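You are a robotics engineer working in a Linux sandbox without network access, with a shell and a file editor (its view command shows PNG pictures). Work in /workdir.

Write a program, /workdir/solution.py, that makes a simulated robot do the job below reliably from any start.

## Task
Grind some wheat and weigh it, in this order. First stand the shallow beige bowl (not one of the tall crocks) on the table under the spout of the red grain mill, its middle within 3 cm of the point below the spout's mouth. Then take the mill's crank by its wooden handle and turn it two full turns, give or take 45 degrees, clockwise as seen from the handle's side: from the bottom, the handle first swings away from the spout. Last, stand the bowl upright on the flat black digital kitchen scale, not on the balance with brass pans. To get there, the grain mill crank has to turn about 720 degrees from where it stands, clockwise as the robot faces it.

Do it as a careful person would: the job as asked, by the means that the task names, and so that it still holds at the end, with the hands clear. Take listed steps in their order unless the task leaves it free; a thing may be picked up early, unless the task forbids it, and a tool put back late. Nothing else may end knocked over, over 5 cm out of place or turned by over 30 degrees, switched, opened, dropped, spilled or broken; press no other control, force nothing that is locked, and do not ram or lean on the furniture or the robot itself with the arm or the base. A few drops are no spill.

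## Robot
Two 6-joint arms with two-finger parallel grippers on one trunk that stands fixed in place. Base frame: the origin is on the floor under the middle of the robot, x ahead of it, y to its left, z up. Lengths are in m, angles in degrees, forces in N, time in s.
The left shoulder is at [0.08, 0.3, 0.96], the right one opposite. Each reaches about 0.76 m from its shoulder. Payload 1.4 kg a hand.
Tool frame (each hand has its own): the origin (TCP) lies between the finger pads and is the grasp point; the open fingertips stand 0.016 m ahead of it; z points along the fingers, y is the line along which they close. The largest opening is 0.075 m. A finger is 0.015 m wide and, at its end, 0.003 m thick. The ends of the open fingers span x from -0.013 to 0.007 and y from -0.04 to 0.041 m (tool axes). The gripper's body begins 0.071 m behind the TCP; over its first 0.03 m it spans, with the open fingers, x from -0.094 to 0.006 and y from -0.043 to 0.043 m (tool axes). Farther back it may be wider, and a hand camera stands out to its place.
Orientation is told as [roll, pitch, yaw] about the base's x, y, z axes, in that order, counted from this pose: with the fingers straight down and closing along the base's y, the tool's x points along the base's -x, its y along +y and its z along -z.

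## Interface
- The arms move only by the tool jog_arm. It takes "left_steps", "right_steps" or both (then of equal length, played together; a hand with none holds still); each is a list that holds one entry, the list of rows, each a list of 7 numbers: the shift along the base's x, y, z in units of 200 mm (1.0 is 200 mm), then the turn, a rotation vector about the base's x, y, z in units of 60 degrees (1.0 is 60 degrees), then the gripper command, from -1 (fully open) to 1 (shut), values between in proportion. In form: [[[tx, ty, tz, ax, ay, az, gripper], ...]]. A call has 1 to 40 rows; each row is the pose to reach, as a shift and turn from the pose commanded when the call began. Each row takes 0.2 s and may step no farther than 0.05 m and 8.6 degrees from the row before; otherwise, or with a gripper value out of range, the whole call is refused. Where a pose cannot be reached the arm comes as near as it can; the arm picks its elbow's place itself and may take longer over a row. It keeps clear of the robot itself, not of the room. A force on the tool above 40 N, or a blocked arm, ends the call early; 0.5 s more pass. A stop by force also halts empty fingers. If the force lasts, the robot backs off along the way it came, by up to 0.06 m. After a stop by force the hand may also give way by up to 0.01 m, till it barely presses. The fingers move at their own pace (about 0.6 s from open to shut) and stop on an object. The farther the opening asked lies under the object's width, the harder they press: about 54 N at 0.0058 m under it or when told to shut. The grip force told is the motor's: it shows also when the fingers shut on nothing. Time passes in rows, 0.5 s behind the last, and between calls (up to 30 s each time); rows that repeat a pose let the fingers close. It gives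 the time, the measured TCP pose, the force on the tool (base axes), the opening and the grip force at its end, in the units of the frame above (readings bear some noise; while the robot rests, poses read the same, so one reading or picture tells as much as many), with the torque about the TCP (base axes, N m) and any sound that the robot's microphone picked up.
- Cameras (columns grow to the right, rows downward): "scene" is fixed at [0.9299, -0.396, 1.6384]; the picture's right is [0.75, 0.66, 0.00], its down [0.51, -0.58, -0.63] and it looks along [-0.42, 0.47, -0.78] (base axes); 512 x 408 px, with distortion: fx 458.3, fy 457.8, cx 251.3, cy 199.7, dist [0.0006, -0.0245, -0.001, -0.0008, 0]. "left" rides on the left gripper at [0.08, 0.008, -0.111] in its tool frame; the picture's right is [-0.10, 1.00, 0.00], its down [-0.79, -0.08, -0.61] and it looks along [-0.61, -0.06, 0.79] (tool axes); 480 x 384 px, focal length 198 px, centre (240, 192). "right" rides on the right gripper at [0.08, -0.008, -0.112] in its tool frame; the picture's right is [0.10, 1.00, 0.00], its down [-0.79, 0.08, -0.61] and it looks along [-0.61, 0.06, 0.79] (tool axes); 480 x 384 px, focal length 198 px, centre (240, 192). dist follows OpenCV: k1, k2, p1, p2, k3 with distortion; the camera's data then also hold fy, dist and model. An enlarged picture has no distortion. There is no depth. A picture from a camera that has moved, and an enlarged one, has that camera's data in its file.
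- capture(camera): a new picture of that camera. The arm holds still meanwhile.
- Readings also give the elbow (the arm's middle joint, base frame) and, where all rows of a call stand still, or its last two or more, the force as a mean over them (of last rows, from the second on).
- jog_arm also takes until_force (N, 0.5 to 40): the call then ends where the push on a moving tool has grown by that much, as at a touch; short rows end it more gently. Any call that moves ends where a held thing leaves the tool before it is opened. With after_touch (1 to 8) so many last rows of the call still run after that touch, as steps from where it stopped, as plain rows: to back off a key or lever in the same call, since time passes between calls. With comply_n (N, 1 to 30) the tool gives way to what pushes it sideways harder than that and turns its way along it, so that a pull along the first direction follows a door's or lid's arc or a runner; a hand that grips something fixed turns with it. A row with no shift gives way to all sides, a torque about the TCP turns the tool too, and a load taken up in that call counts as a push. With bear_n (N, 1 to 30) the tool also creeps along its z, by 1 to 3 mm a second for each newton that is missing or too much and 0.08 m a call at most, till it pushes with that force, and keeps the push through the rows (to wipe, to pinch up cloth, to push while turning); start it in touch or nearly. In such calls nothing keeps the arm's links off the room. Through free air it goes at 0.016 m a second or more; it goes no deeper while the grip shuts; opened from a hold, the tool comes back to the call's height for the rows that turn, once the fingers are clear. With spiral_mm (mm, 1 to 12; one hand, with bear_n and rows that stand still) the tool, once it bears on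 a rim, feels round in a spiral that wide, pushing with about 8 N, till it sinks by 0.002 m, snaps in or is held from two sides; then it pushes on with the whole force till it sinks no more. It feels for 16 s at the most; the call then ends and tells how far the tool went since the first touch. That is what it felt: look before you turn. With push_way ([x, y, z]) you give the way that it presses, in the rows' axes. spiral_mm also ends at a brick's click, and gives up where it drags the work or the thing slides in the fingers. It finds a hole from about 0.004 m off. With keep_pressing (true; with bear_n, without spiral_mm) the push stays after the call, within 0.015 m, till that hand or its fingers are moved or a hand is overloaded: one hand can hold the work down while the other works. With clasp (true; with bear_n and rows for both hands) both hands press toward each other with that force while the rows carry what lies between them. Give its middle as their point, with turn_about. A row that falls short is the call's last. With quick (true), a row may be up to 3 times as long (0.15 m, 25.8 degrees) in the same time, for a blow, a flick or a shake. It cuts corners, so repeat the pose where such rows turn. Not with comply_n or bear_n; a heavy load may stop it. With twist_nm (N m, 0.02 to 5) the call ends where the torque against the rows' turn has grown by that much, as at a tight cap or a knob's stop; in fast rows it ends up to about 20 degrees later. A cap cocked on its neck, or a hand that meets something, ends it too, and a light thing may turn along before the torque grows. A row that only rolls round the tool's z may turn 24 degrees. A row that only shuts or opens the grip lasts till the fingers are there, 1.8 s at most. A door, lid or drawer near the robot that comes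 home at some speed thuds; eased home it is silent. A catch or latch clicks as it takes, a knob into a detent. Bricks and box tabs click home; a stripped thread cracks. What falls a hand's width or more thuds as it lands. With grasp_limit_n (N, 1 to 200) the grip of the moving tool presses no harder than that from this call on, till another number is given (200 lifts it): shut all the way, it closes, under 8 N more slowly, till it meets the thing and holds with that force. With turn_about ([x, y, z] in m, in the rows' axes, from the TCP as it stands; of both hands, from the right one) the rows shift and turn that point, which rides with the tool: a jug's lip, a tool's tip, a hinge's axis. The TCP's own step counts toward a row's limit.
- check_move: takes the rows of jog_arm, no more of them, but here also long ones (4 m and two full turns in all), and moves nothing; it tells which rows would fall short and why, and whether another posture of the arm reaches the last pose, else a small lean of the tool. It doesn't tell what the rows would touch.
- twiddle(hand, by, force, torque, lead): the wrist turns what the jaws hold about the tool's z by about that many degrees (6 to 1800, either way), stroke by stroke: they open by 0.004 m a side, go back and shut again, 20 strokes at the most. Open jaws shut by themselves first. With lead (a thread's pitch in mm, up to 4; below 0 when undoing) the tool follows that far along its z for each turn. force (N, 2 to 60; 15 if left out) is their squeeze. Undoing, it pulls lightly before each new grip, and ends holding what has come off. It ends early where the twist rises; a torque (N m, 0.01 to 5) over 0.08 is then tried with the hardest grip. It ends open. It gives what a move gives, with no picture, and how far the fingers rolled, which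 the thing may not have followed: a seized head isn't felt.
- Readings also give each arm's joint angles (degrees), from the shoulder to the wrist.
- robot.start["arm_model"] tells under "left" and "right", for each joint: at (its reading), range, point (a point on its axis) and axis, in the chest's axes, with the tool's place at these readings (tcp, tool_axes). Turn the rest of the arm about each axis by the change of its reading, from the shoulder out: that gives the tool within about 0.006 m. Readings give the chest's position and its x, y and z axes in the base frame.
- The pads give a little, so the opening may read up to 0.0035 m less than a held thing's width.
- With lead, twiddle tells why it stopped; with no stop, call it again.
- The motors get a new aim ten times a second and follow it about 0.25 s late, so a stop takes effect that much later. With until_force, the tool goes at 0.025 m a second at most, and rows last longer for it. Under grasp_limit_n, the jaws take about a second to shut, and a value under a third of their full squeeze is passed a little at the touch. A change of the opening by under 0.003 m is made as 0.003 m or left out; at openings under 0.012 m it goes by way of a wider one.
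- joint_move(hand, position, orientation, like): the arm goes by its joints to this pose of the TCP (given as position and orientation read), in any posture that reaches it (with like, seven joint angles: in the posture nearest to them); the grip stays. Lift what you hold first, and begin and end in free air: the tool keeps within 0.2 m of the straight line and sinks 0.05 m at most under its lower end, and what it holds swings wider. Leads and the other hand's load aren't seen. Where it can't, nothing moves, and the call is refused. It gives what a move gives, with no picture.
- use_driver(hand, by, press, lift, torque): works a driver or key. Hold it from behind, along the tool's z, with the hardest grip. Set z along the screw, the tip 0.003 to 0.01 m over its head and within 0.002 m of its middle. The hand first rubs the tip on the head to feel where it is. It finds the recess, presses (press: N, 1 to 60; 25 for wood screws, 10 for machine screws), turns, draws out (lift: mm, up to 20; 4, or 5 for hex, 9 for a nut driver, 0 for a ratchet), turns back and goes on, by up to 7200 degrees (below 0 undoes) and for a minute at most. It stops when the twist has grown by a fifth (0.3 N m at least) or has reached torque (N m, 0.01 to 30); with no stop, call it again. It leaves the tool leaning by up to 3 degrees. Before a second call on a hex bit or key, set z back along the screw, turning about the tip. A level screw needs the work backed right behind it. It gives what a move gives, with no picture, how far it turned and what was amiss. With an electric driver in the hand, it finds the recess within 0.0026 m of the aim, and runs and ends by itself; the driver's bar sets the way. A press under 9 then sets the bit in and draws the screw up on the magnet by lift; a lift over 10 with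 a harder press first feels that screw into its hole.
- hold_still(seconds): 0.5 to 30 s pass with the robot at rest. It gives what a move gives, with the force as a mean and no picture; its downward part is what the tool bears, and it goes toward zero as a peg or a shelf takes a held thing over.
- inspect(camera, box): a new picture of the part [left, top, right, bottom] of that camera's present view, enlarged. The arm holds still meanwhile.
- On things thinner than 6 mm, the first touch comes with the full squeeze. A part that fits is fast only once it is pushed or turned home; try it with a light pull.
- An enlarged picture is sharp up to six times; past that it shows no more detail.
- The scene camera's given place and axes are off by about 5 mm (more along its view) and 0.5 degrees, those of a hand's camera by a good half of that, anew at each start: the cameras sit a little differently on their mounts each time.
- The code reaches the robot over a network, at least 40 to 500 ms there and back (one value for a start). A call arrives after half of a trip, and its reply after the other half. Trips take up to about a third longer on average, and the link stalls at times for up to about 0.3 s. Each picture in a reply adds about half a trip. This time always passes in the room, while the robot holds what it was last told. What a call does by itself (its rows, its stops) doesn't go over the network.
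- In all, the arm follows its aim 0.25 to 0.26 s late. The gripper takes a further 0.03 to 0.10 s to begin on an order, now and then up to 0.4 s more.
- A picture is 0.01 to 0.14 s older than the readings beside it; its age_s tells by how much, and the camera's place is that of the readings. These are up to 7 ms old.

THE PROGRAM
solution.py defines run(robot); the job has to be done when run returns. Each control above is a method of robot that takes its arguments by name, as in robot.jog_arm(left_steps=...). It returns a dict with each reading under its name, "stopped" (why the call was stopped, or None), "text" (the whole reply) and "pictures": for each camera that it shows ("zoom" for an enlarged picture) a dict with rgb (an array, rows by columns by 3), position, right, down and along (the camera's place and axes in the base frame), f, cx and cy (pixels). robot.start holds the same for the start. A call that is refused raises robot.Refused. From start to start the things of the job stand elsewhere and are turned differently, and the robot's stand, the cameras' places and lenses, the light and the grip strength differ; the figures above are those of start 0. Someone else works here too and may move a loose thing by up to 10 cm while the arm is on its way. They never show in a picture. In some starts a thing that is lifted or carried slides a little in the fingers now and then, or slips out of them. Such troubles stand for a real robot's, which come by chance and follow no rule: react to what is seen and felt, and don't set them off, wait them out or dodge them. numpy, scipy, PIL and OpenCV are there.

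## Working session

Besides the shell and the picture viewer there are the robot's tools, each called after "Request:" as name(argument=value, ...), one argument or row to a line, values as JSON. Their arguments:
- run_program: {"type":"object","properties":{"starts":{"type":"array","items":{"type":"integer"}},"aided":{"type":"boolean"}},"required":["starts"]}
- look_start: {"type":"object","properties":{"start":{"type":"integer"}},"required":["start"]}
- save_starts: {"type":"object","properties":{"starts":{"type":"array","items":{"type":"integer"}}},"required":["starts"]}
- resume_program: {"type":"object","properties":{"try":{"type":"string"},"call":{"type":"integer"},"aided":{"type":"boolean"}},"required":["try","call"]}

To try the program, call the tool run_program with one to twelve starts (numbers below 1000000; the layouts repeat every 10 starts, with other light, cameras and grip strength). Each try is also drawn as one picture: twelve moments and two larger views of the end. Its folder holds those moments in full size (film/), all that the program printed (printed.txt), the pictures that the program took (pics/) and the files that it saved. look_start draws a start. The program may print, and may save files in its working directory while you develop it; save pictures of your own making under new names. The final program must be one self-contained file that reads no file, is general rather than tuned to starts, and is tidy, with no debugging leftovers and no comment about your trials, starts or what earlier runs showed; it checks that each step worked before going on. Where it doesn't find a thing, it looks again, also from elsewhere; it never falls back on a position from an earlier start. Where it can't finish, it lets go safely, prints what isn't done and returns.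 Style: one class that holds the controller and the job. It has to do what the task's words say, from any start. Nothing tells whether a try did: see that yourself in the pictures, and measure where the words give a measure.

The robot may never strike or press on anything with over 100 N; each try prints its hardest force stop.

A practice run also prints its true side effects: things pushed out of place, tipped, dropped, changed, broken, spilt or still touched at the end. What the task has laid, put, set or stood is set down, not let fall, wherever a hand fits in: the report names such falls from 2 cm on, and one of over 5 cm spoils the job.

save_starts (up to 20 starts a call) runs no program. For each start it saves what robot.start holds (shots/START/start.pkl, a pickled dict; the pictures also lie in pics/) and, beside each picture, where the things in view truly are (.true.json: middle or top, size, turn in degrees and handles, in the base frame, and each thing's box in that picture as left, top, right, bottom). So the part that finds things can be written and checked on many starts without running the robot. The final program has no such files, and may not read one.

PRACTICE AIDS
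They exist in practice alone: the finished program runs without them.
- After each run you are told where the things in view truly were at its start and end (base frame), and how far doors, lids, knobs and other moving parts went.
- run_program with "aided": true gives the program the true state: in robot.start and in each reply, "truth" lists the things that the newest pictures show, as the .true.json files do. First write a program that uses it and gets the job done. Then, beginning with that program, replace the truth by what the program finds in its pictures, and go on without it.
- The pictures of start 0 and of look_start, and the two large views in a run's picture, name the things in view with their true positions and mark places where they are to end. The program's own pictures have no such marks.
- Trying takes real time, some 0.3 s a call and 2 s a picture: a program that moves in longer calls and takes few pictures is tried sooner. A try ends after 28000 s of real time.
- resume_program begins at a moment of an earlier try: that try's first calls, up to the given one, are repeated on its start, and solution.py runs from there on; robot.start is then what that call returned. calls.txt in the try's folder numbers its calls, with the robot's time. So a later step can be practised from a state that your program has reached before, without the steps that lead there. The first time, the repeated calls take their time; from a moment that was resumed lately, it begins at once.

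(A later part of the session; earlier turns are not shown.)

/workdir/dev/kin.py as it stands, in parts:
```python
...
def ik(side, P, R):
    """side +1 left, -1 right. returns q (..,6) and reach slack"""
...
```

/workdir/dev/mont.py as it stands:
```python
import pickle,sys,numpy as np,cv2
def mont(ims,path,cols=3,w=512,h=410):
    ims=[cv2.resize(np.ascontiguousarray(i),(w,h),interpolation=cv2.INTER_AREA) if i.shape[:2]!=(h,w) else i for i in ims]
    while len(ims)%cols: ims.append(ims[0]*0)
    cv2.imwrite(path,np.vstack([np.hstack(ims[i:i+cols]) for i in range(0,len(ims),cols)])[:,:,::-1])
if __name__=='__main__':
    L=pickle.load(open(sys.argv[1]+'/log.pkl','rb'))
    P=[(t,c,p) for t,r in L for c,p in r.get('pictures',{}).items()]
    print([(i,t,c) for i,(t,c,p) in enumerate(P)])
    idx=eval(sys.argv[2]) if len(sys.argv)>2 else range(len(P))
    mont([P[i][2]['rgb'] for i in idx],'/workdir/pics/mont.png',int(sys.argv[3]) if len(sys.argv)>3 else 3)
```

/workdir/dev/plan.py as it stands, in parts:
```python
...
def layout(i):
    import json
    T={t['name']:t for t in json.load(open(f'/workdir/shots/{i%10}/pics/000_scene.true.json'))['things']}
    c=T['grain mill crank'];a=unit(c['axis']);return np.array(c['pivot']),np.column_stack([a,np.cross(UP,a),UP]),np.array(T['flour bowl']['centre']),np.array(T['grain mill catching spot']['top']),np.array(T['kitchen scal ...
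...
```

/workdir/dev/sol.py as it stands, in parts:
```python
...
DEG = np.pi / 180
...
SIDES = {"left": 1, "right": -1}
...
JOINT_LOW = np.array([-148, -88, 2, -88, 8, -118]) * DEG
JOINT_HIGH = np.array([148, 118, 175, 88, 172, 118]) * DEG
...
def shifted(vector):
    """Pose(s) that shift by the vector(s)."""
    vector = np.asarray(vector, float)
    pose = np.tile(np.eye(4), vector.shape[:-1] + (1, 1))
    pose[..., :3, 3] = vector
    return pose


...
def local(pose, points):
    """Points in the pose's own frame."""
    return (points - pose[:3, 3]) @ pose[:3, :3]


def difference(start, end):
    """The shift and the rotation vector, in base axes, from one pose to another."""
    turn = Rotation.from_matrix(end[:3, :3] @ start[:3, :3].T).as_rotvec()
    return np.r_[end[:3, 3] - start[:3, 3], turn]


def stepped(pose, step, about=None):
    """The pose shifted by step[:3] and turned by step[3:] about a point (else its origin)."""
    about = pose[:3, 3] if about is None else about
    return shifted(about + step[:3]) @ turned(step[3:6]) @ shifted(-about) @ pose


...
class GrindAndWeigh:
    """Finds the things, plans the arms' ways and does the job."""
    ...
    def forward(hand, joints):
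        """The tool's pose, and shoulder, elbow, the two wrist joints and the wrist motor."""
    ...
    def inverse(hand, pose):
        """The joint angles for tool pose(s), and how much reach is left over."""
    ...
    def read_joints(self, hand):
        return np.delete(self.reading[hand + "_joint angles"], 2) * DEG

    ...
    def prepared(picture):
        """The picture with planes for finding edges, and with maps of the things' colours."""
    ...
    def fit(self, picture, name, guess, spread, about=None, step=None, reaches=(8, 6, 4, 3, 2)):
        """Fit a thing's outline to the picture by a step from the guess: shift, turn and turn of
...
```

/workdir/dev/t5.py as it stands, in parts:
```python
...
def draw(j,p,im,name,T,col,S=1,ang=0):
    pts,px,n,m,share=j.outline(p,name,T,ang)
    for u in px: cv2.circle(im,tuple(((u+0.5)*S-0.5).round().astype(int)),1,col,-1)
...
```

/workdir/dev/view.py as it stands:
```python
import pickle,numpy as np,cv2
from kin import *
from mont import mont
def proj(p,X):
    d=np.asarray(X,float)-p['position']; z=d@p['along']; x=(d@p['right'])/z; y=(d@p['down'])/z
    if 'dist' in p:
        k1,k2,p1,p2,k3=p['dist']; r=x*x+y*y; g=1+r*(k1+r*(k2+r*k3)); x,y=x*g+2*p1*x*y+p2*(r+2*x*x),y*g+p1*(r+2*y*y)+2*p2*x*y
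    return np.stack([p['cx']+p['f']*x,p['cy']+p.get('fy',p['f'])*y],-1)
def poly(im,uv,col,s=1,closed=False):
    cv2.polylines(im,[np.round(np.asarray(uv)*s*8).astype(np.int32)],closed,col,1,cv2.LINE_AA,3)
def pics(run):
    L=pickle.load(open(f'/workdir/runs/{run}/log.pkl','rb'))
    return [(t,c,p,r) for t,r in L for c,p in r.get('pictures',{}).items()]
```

View /workdir/pics/mont.png

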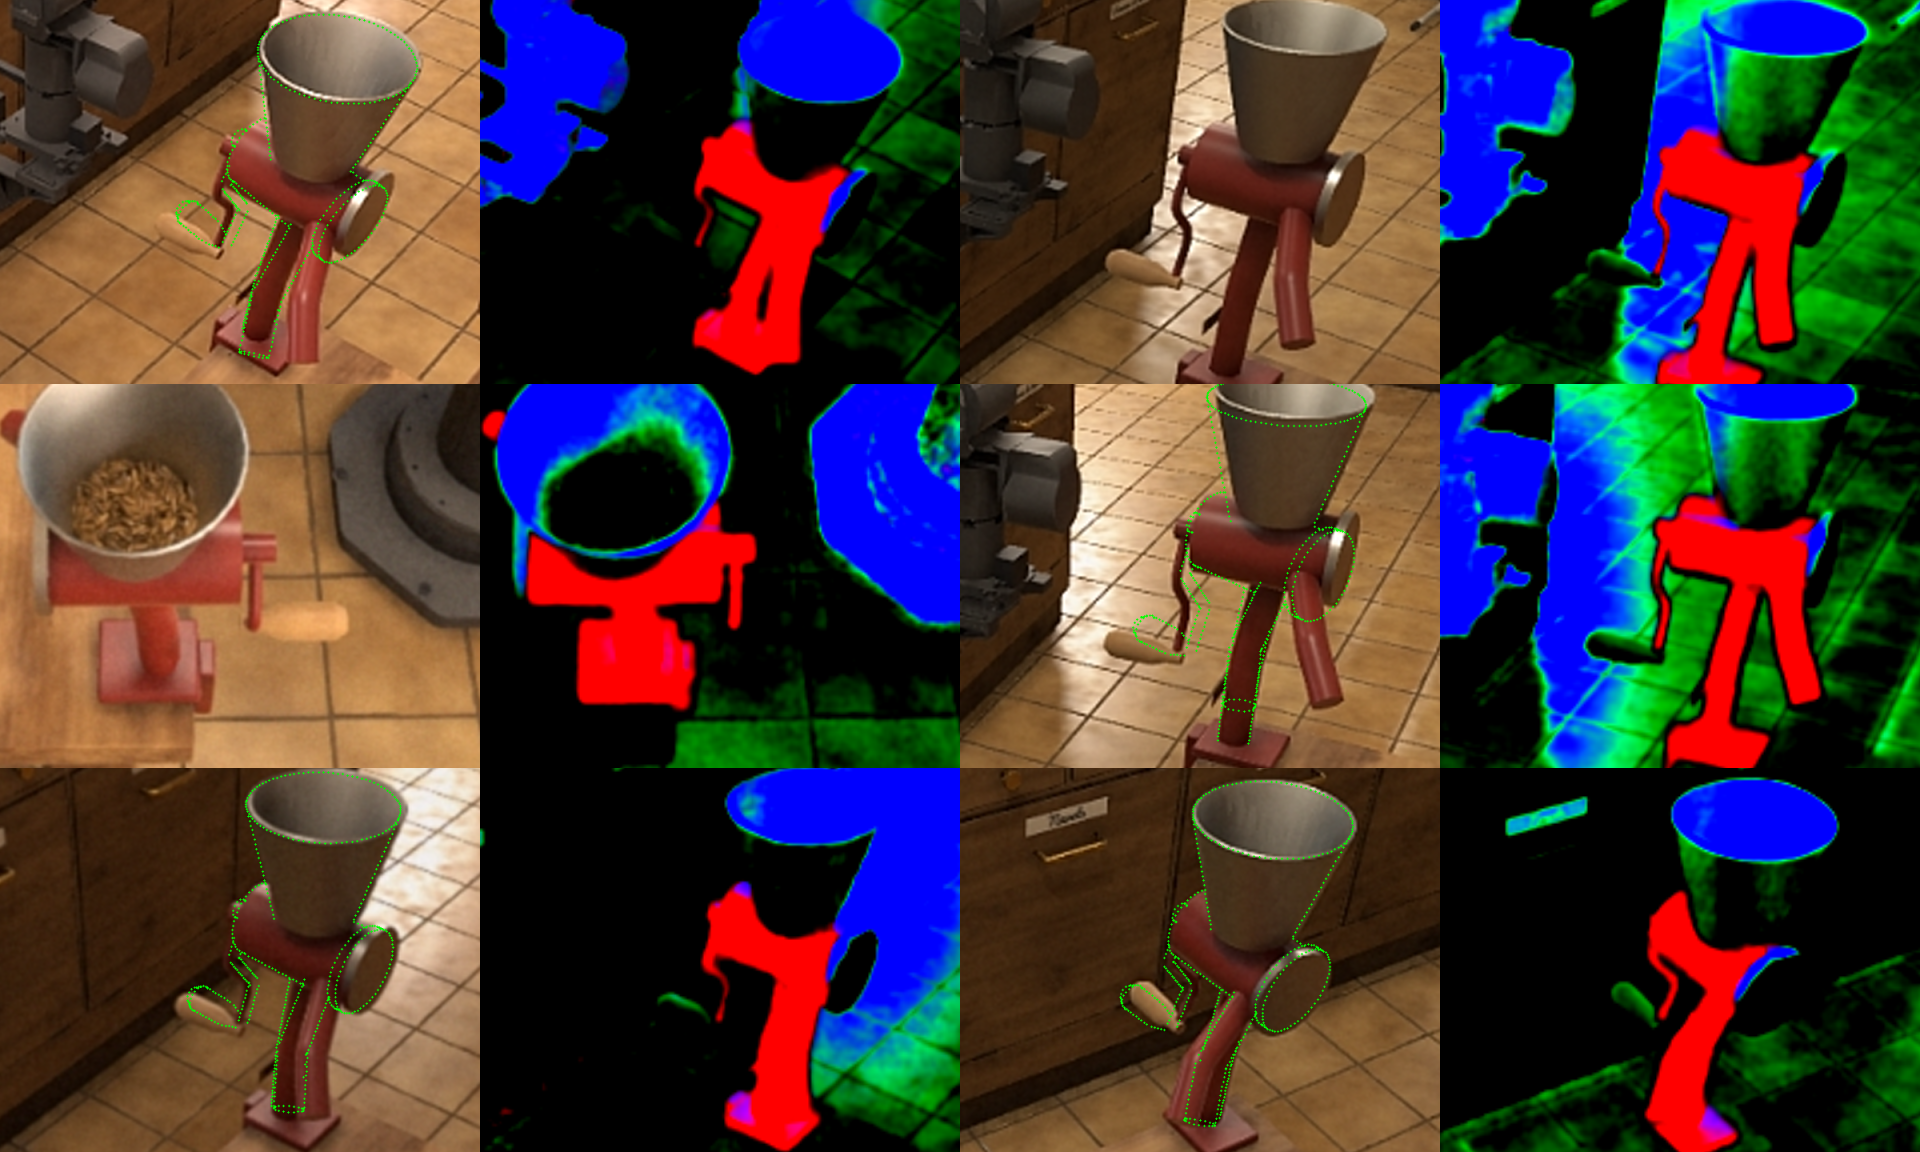

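```bash
cd /workdir/dev; export OMP_NUM_THREADS=1; cat > t6.py <<'EOF'
# overlay of the model on close hand pictures
import sys,pickle,types
from sol import *
from view import pics
from mont import mont
P=pics('004_start0');print([(i,t,c) for i,(t,c,p,r) in enumerate(P)])
P2=pics('002_start0');print([(i,t,c) for i,(t,c,p,r) in enumerate(P2)])
mont([p['rgb'] for t,c,p,r in P][:12],'../pics/mont.png',4,480,384)
EOF
python3 t6.py; cat ../shots/0/pics/000_scene.true.json | head -c 3000
```

```text
[(0, 'cap', 'left'), (1, 'cap', 'left'), (2, 'cap', 'left'), (3, 'cap', 'left'), (4, 'cap', 'left'), (5, 'cap', 'left'), (6, 'cap', 'left'), (7, 'cap', 'left'), (8, 'cap', 'left'), (9, 'cap', 'left'), (10, 'cap', 'left'), (11, 'cap', 'left'), (12, 'cap', 'left'), (13, 'cap', 'left'), (14, 'cap', 'left'), (15, 'cap', 'left'), (16, 'cap', 'left'), (17, 'cap', 'left'), (18, 'cap', 'left'), (19, 'cap', 'left'), (20, 'cap', 'left'), (21, 'cap', 'left'), (22, 'cap', 'left'), (23, 'cap', 'left'), (24, 'cap', 'left'), (25, 'cap', 'left'), (26, 'cap', 'left'), (27, 'cap', 'left'), (28, 'cap', 'left'), (29, 'cap', 'left'), (30, 'cap', 'left'), (31, 'cap', 'scene')]
{"time_s": 0.0, "things": [{"name": "flour bowl", "centre": [0.735, 0.114, 0.871], "size": [0.15, 0.15, 0.061], "yaw": 109.0, "tilt": 0, "foot_top_z": [0.84, 0.901], "box": [313, 202, 391, 269]}, {"name": "grain mill catching spot", "top": [0.71, 0.185, 0.84], "size": [0.12, 0.12], "yaw": -90.0}, {"name": "grain mill crank", "centre": [0.524, 0.31, 0.952], "handles": [[0.505, 0.31, 0.92]], "moves": "turns", "axis": [1.0, 0.0, 0.0], "pivot": [0.558, 0.31, 1.04], "now": -0.0, "shut_open": [0.0, 360.0], "box": [306, 80, 341, 132]}, {"name": "kitchen scale pan", "top": [0.676, -0.12, 0.858], "size": [0.146, 0.14], "yaw": 90.0}, {"name":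 "kitchen scale", "centre": [0.694, -0.12, 0.849], "size": [0.17, 0.22, 0.018], "yaw": 90.0, "tilt": 0, "foot_top_z": [0.84, 0.858], "box": [187, 252, 330, 385]}, {"name": "left balance tray", "centre": [0.82, -0.355, 0.958], "moves": "turns", "axis": [1.0, 0.0, 0.0], "pivot": [0.82, -0.355, 0.92], "now": 0.0, "shut_open": [-12.0, 12.0], "box": [161, 384, 269, 410]}, {"name": "kitchen scale tare button", "centre": [0.78, -0.065, 0.859], "handles": [[0.78, -0.065, 0.861]], "moves": "slides", "axis": [0.0, 0.0, -1.0], "now": -0.0, "shut_open": [0.0, 0.002], "box": [309, 315, 319, 325]}]}Traceback (most recent call last):
  File "/workdir/dev/t6.py", line 7, in <module>
    P2=pics('002_start0');print([(i,t,c) for i,(t,c,p,r) in enumerate(P2)])
  File "/workdir/dev/view.py", line 12, in pics
    L=pickle.load(open(f'/workdir/runs/{run}/log.pkl','rb'))
                  ~~~~^^^^^^^^^^^^^^^^^^^^^^^^^^^^^^^^^^^^^
FileNotFoundError: [Errno 2] No such file or directory: '/workdir/runs/002_start0/log.pkl'
```

View /workdir/pics/mont.png

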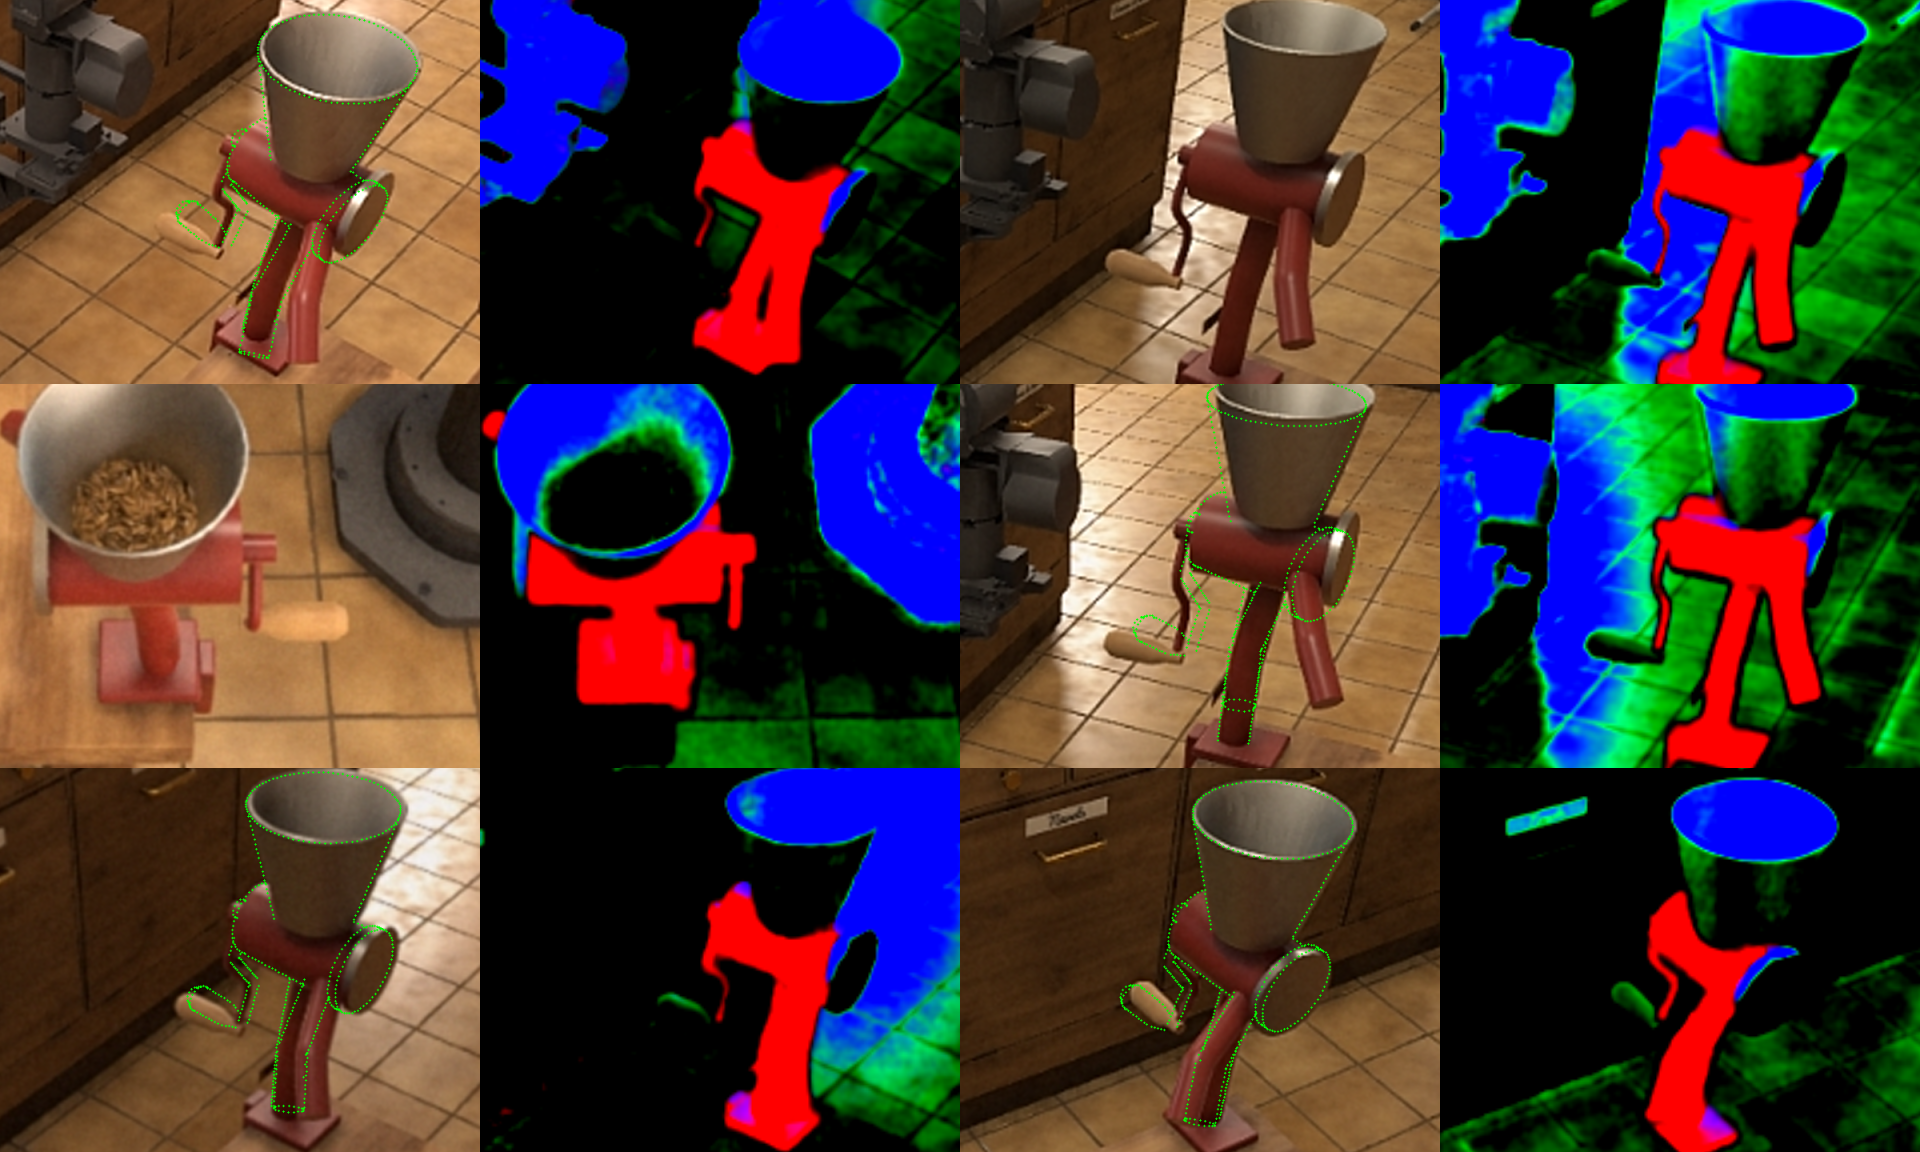

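```bash
cd /workdir/dev; export OMP_NUM_THREADS=1; cat > t6.py <<'EOF'
# overlay of the model on close hand pictures
import sys,pickle,types
from sol import *
from view import pics
from mont import mont
from plan import layout
from t5 import draw
P=pics('004_start0');piv,M,b,spot,pan=layout(0);T=shifted(piv);T[:3,:3]=M
s=pickle.load(open(f'../shots/0/start.pkl','rb'))
ims=[]
for k in eval(sys.argv[1]):
    t,c,p,r=P[k];j=GrindAndWeigh(types.SimpleNamespace(start=s));j.reading=r['state'];p=j.prepared(p);p['hand']='left'
    ang=[t['now'] for t in r['truth'] if t['name']=='grain mill crank'];j.crank_angle=ang[0]*DEG if ang else 0
    m,st=j.fit(p,'mill',T,np.array([.01,.01,.01,3*DEG,3*DEG,3*DEG,5*DEG]),about=p['position'],reaches=(16,12,8,6,4,3,2))
    print(k,ang,round(m,2),(st*[1e3,1e3,1e3,57,57,57,57]).round(1))
    S=2;im=cv2.resize(p['rgb'],None,fx=S,fy=S,interpolation=cv2.INTER_CUBIC);draw(j,p,im,'mill',stepped(T,st,p['position']),(0,255,0),S,j.crank_angle+st[6]);ims.append(im)
mont(ims,'../pics/mont.png',2,960,768)
EOF
python3 t6.py '[0,1,3,8]'
```

```text
0 [-0.0] 0.67 [ 10.7  -0.4 -15.3   3.1  -1.3  -0.3   0.8]
1 [-0.0] 0.57 [ 10.1  -1.  -14.6   3.1  -1.3  -0.5  -0.9]
3 [53.9] 0.49 [ 2.6  0.4 -4.1  3.8  0.6  0.3 -0.5]
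8 [175.0] 0.82 [ 1.8  5.5 -7.7  3.   1.2 -0.7  0.9]
```

View /workdir/pics/mont.png

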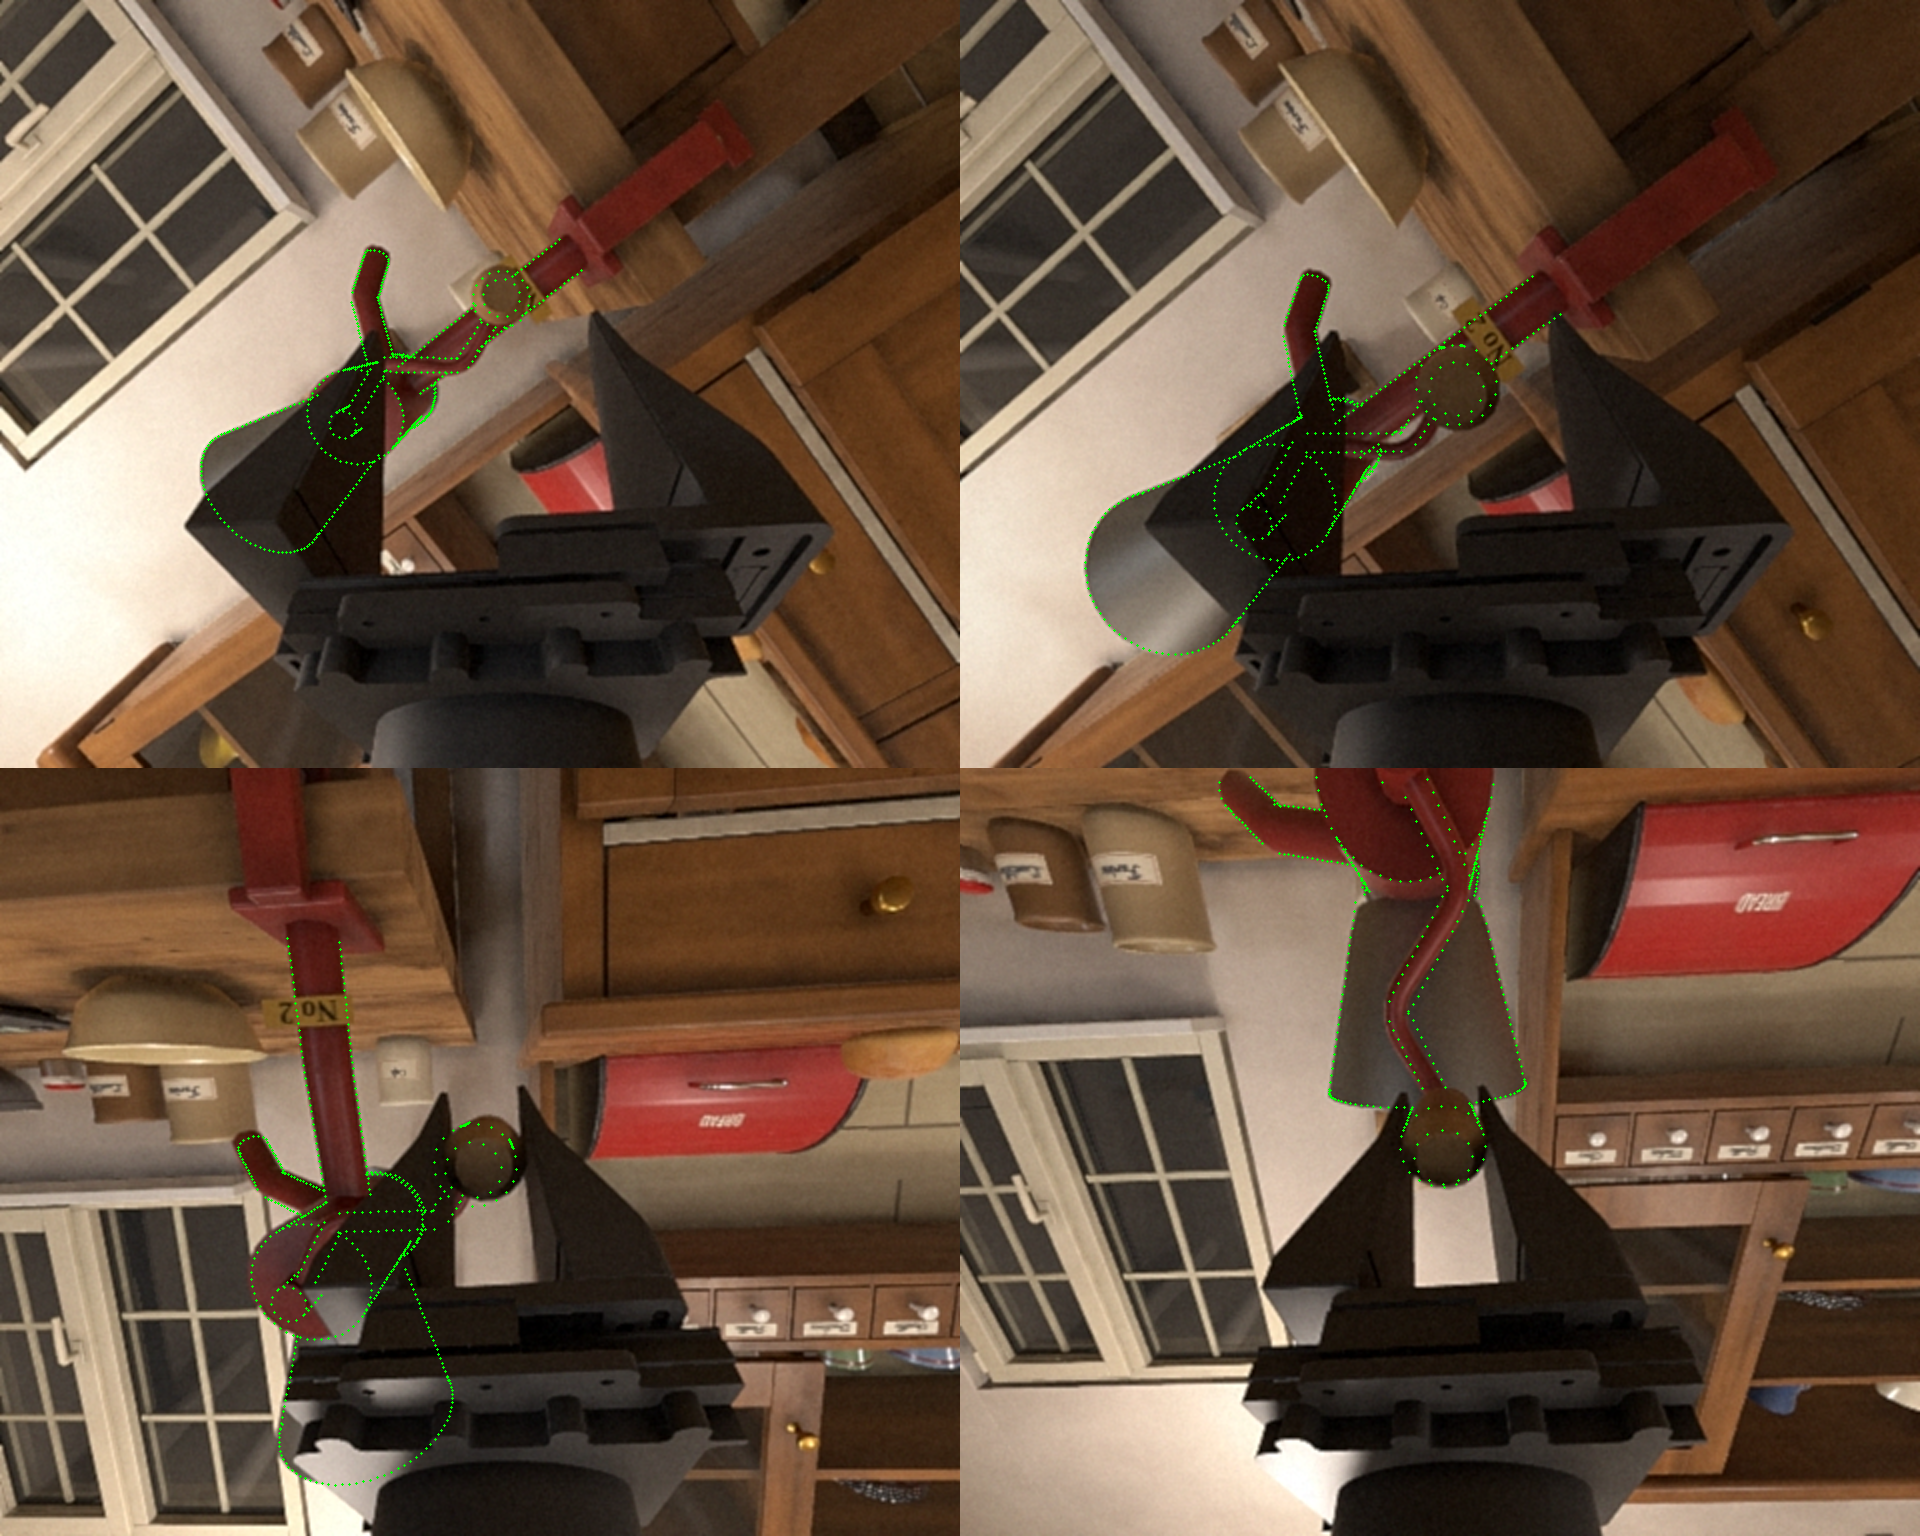

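```bash
cd /workdir/dev; export OMP_NUM_THREADS=1; cat > t7.py <<'EOF'
import pickle,types
from sol import *
from plan import layout
np.set_printoptions(suppress=True,linewidth=200,precision=3)
for i in range(10):
    s=pickle.load(open(f'../shots/{i}/start.pkl','rb'));j=GrindAndWeigh(types.SimpleNamespace(start=s))
    piv,M,b,spot,pan=layout(i);T=shifted(piv);T[:3,:3]=M
    print(i,'robot',local(T,np.zeros(3))[:2],'yaw',round(np.degrees(np.arctan2(M[1,0],M[0,0]))),'L',local(T,j.aim['left'][:3,3])[:2],'R',local(T,j.aim['right'][:3,3])[:2],'bowl',local(T,b)[:2],'pan',local(T,pan)[:2],'dist',[round(np.hypot(*(b-[.06,.3*k,0])[:2]),3) for k in(1,-1)])
    for h in SIDES:
        P,_=j.forward(h,j.read_joints(h));q,sl=j.inverse(h,j.aim[h]);assert abs(difference(P,j.aim[h])).max()<0.01 and abs(q-j.read_joints(h)).max()<0.03,(difference(P,j.aim[h]),q-j.read_joints(h))
from kin import ik
q=np.random.default_rng(0).uniform(JOINT_LOW*.5,JOINT_HIGH*.5,(1000,6));q[:,2]+=.3;q[:,4]+=.5
for h in SIDES:
    P,_=j.forward(h,q);q2,_=j.inverse(h,P);q3,_=ik(SIDES[h],P[:,:3,3],P[:,:3,:3]);print(np.percentile(abs(q2-q).max(1),[50,80,95]),abs(q2-q3*DEG).max())
A=[]
for i in range(80):
    s=pickle.load(open(f'../shots/{i}/start.pkl','rb'));j=GrindAndWeigh(types.SimpleNamespace(start=s));p=s['pictures']['left']
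    A.append([p['f'],p['cx'],p['cy'],*local(j.aim['left'],p['position']),*(j.aim['left'][:3,:3].T@p['along']),'dist' in p,*p['rgb'].shape[:2],*s['pictures']['scene']['rgb'].shape[:2],s['pictures']['scene']['f']])
print(np.min(A,0));print(np.max(A,0))
EOF
python3 t7.py
```

```text
0 robot [-0.558 -0.31 ] yaw 0 L [-0.252 -0.012] R [-0.159 -0.611] bowl [ 0.177 -0.196] pan [ 0.118 -0.43 ] dist [np.float64(0.7), np.float64(0.792)]
1 robot [-0.508 -0.46 ] yaw 0 L [-0.11  -0.158] R [-0.11  -0.763] bowl [ 0.161 -0.209] pan [ 0.107 -0.43 ] dist [np.float64(0.611), np.float64(0.821)]
2 robot [-0.358 -0.11 ] yaw 0 L [0.039 0.188] R [ 0.039 -0.409] bowl [ 0.404 -0.194] pan [ 0.235 -0.43 ] dist [np.float64(0.8), np.float64(0.734)]
3 robot [-0.408 -0.559] yaw -45 L [-0.342 -0.064] R [ 0.085 -0.49 ] bowl [ 0.212 -0.16 ] pan [ 0.164 -0.373] dist [np.float64(0.803), np.float64(0.677)]
4 robot [-0.457 -0.51 ] yaw -45 L [-0.326 -0.271] R [-0.134 -0.425] bowl [ 0.398 -0.087] pan [ 0.165 -0.364] dist [np.float64(1.039), np.float64(0.844)]
5 robot [-0.458 -0.31 ] yaw -45 L [-0.388  0.185] R [ 0.035 -0.579] bowl [ 0.39  -0.129] pan [ 0.236 -0.43 ] dist [np.float64(1.021), np.float64(0.69)]
6 robot [-0.457 -0.51 ] yaw -45 L [-0.313 -0.278] R [ 0.055 -0.695] bowl [ 0.351 -0.238] pan [ 0.201 -0.43 ] dist [np.float64(0.979), np.float64(0.709)]
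7 robot [-0.458 -0.46 ] yaw -45 L [-0.39   0.034] R [ 0.036 -0.391] bowl [ 0.338 -0.19 ] pan [ 0.126 -0.43 ] dist [np.float64(0.966), np.float64(0.698)]
8 robot [-0.558 -0.31 ] yaw 0 L [-0.252 -0.012] R [-0.159 -0.612] bowl [ 0.209 -0.167] pan [ 0.09 -0.43] dist [np.float64(0.724), np.float64(0.834)]
9 robot [-0.458 -0.56 ] yaw -45 L [-0.391 -0.068] R [ 0.037 -0.493] bowl [ 0.317 -0.171] pan [ 0.103 -0.43 ] dist [np.float64(0.954), np.float64(0.763)]
[0.    0.    3.142] 1.0880185641326534e-14
[0.    0.    3.142] 1.0880185641326534e-14
[197.9   240.    192.      0.079   0.007  -0.111  -0.611  -0.062   0.79    0.    384.    480.    408.    512.    380.2  ]
[197.9   240.    192.      0.081   0.009  -0.11   -0.607  -0.057   0.793   0.    384.    480.    408.    512.    558.3  ]
```

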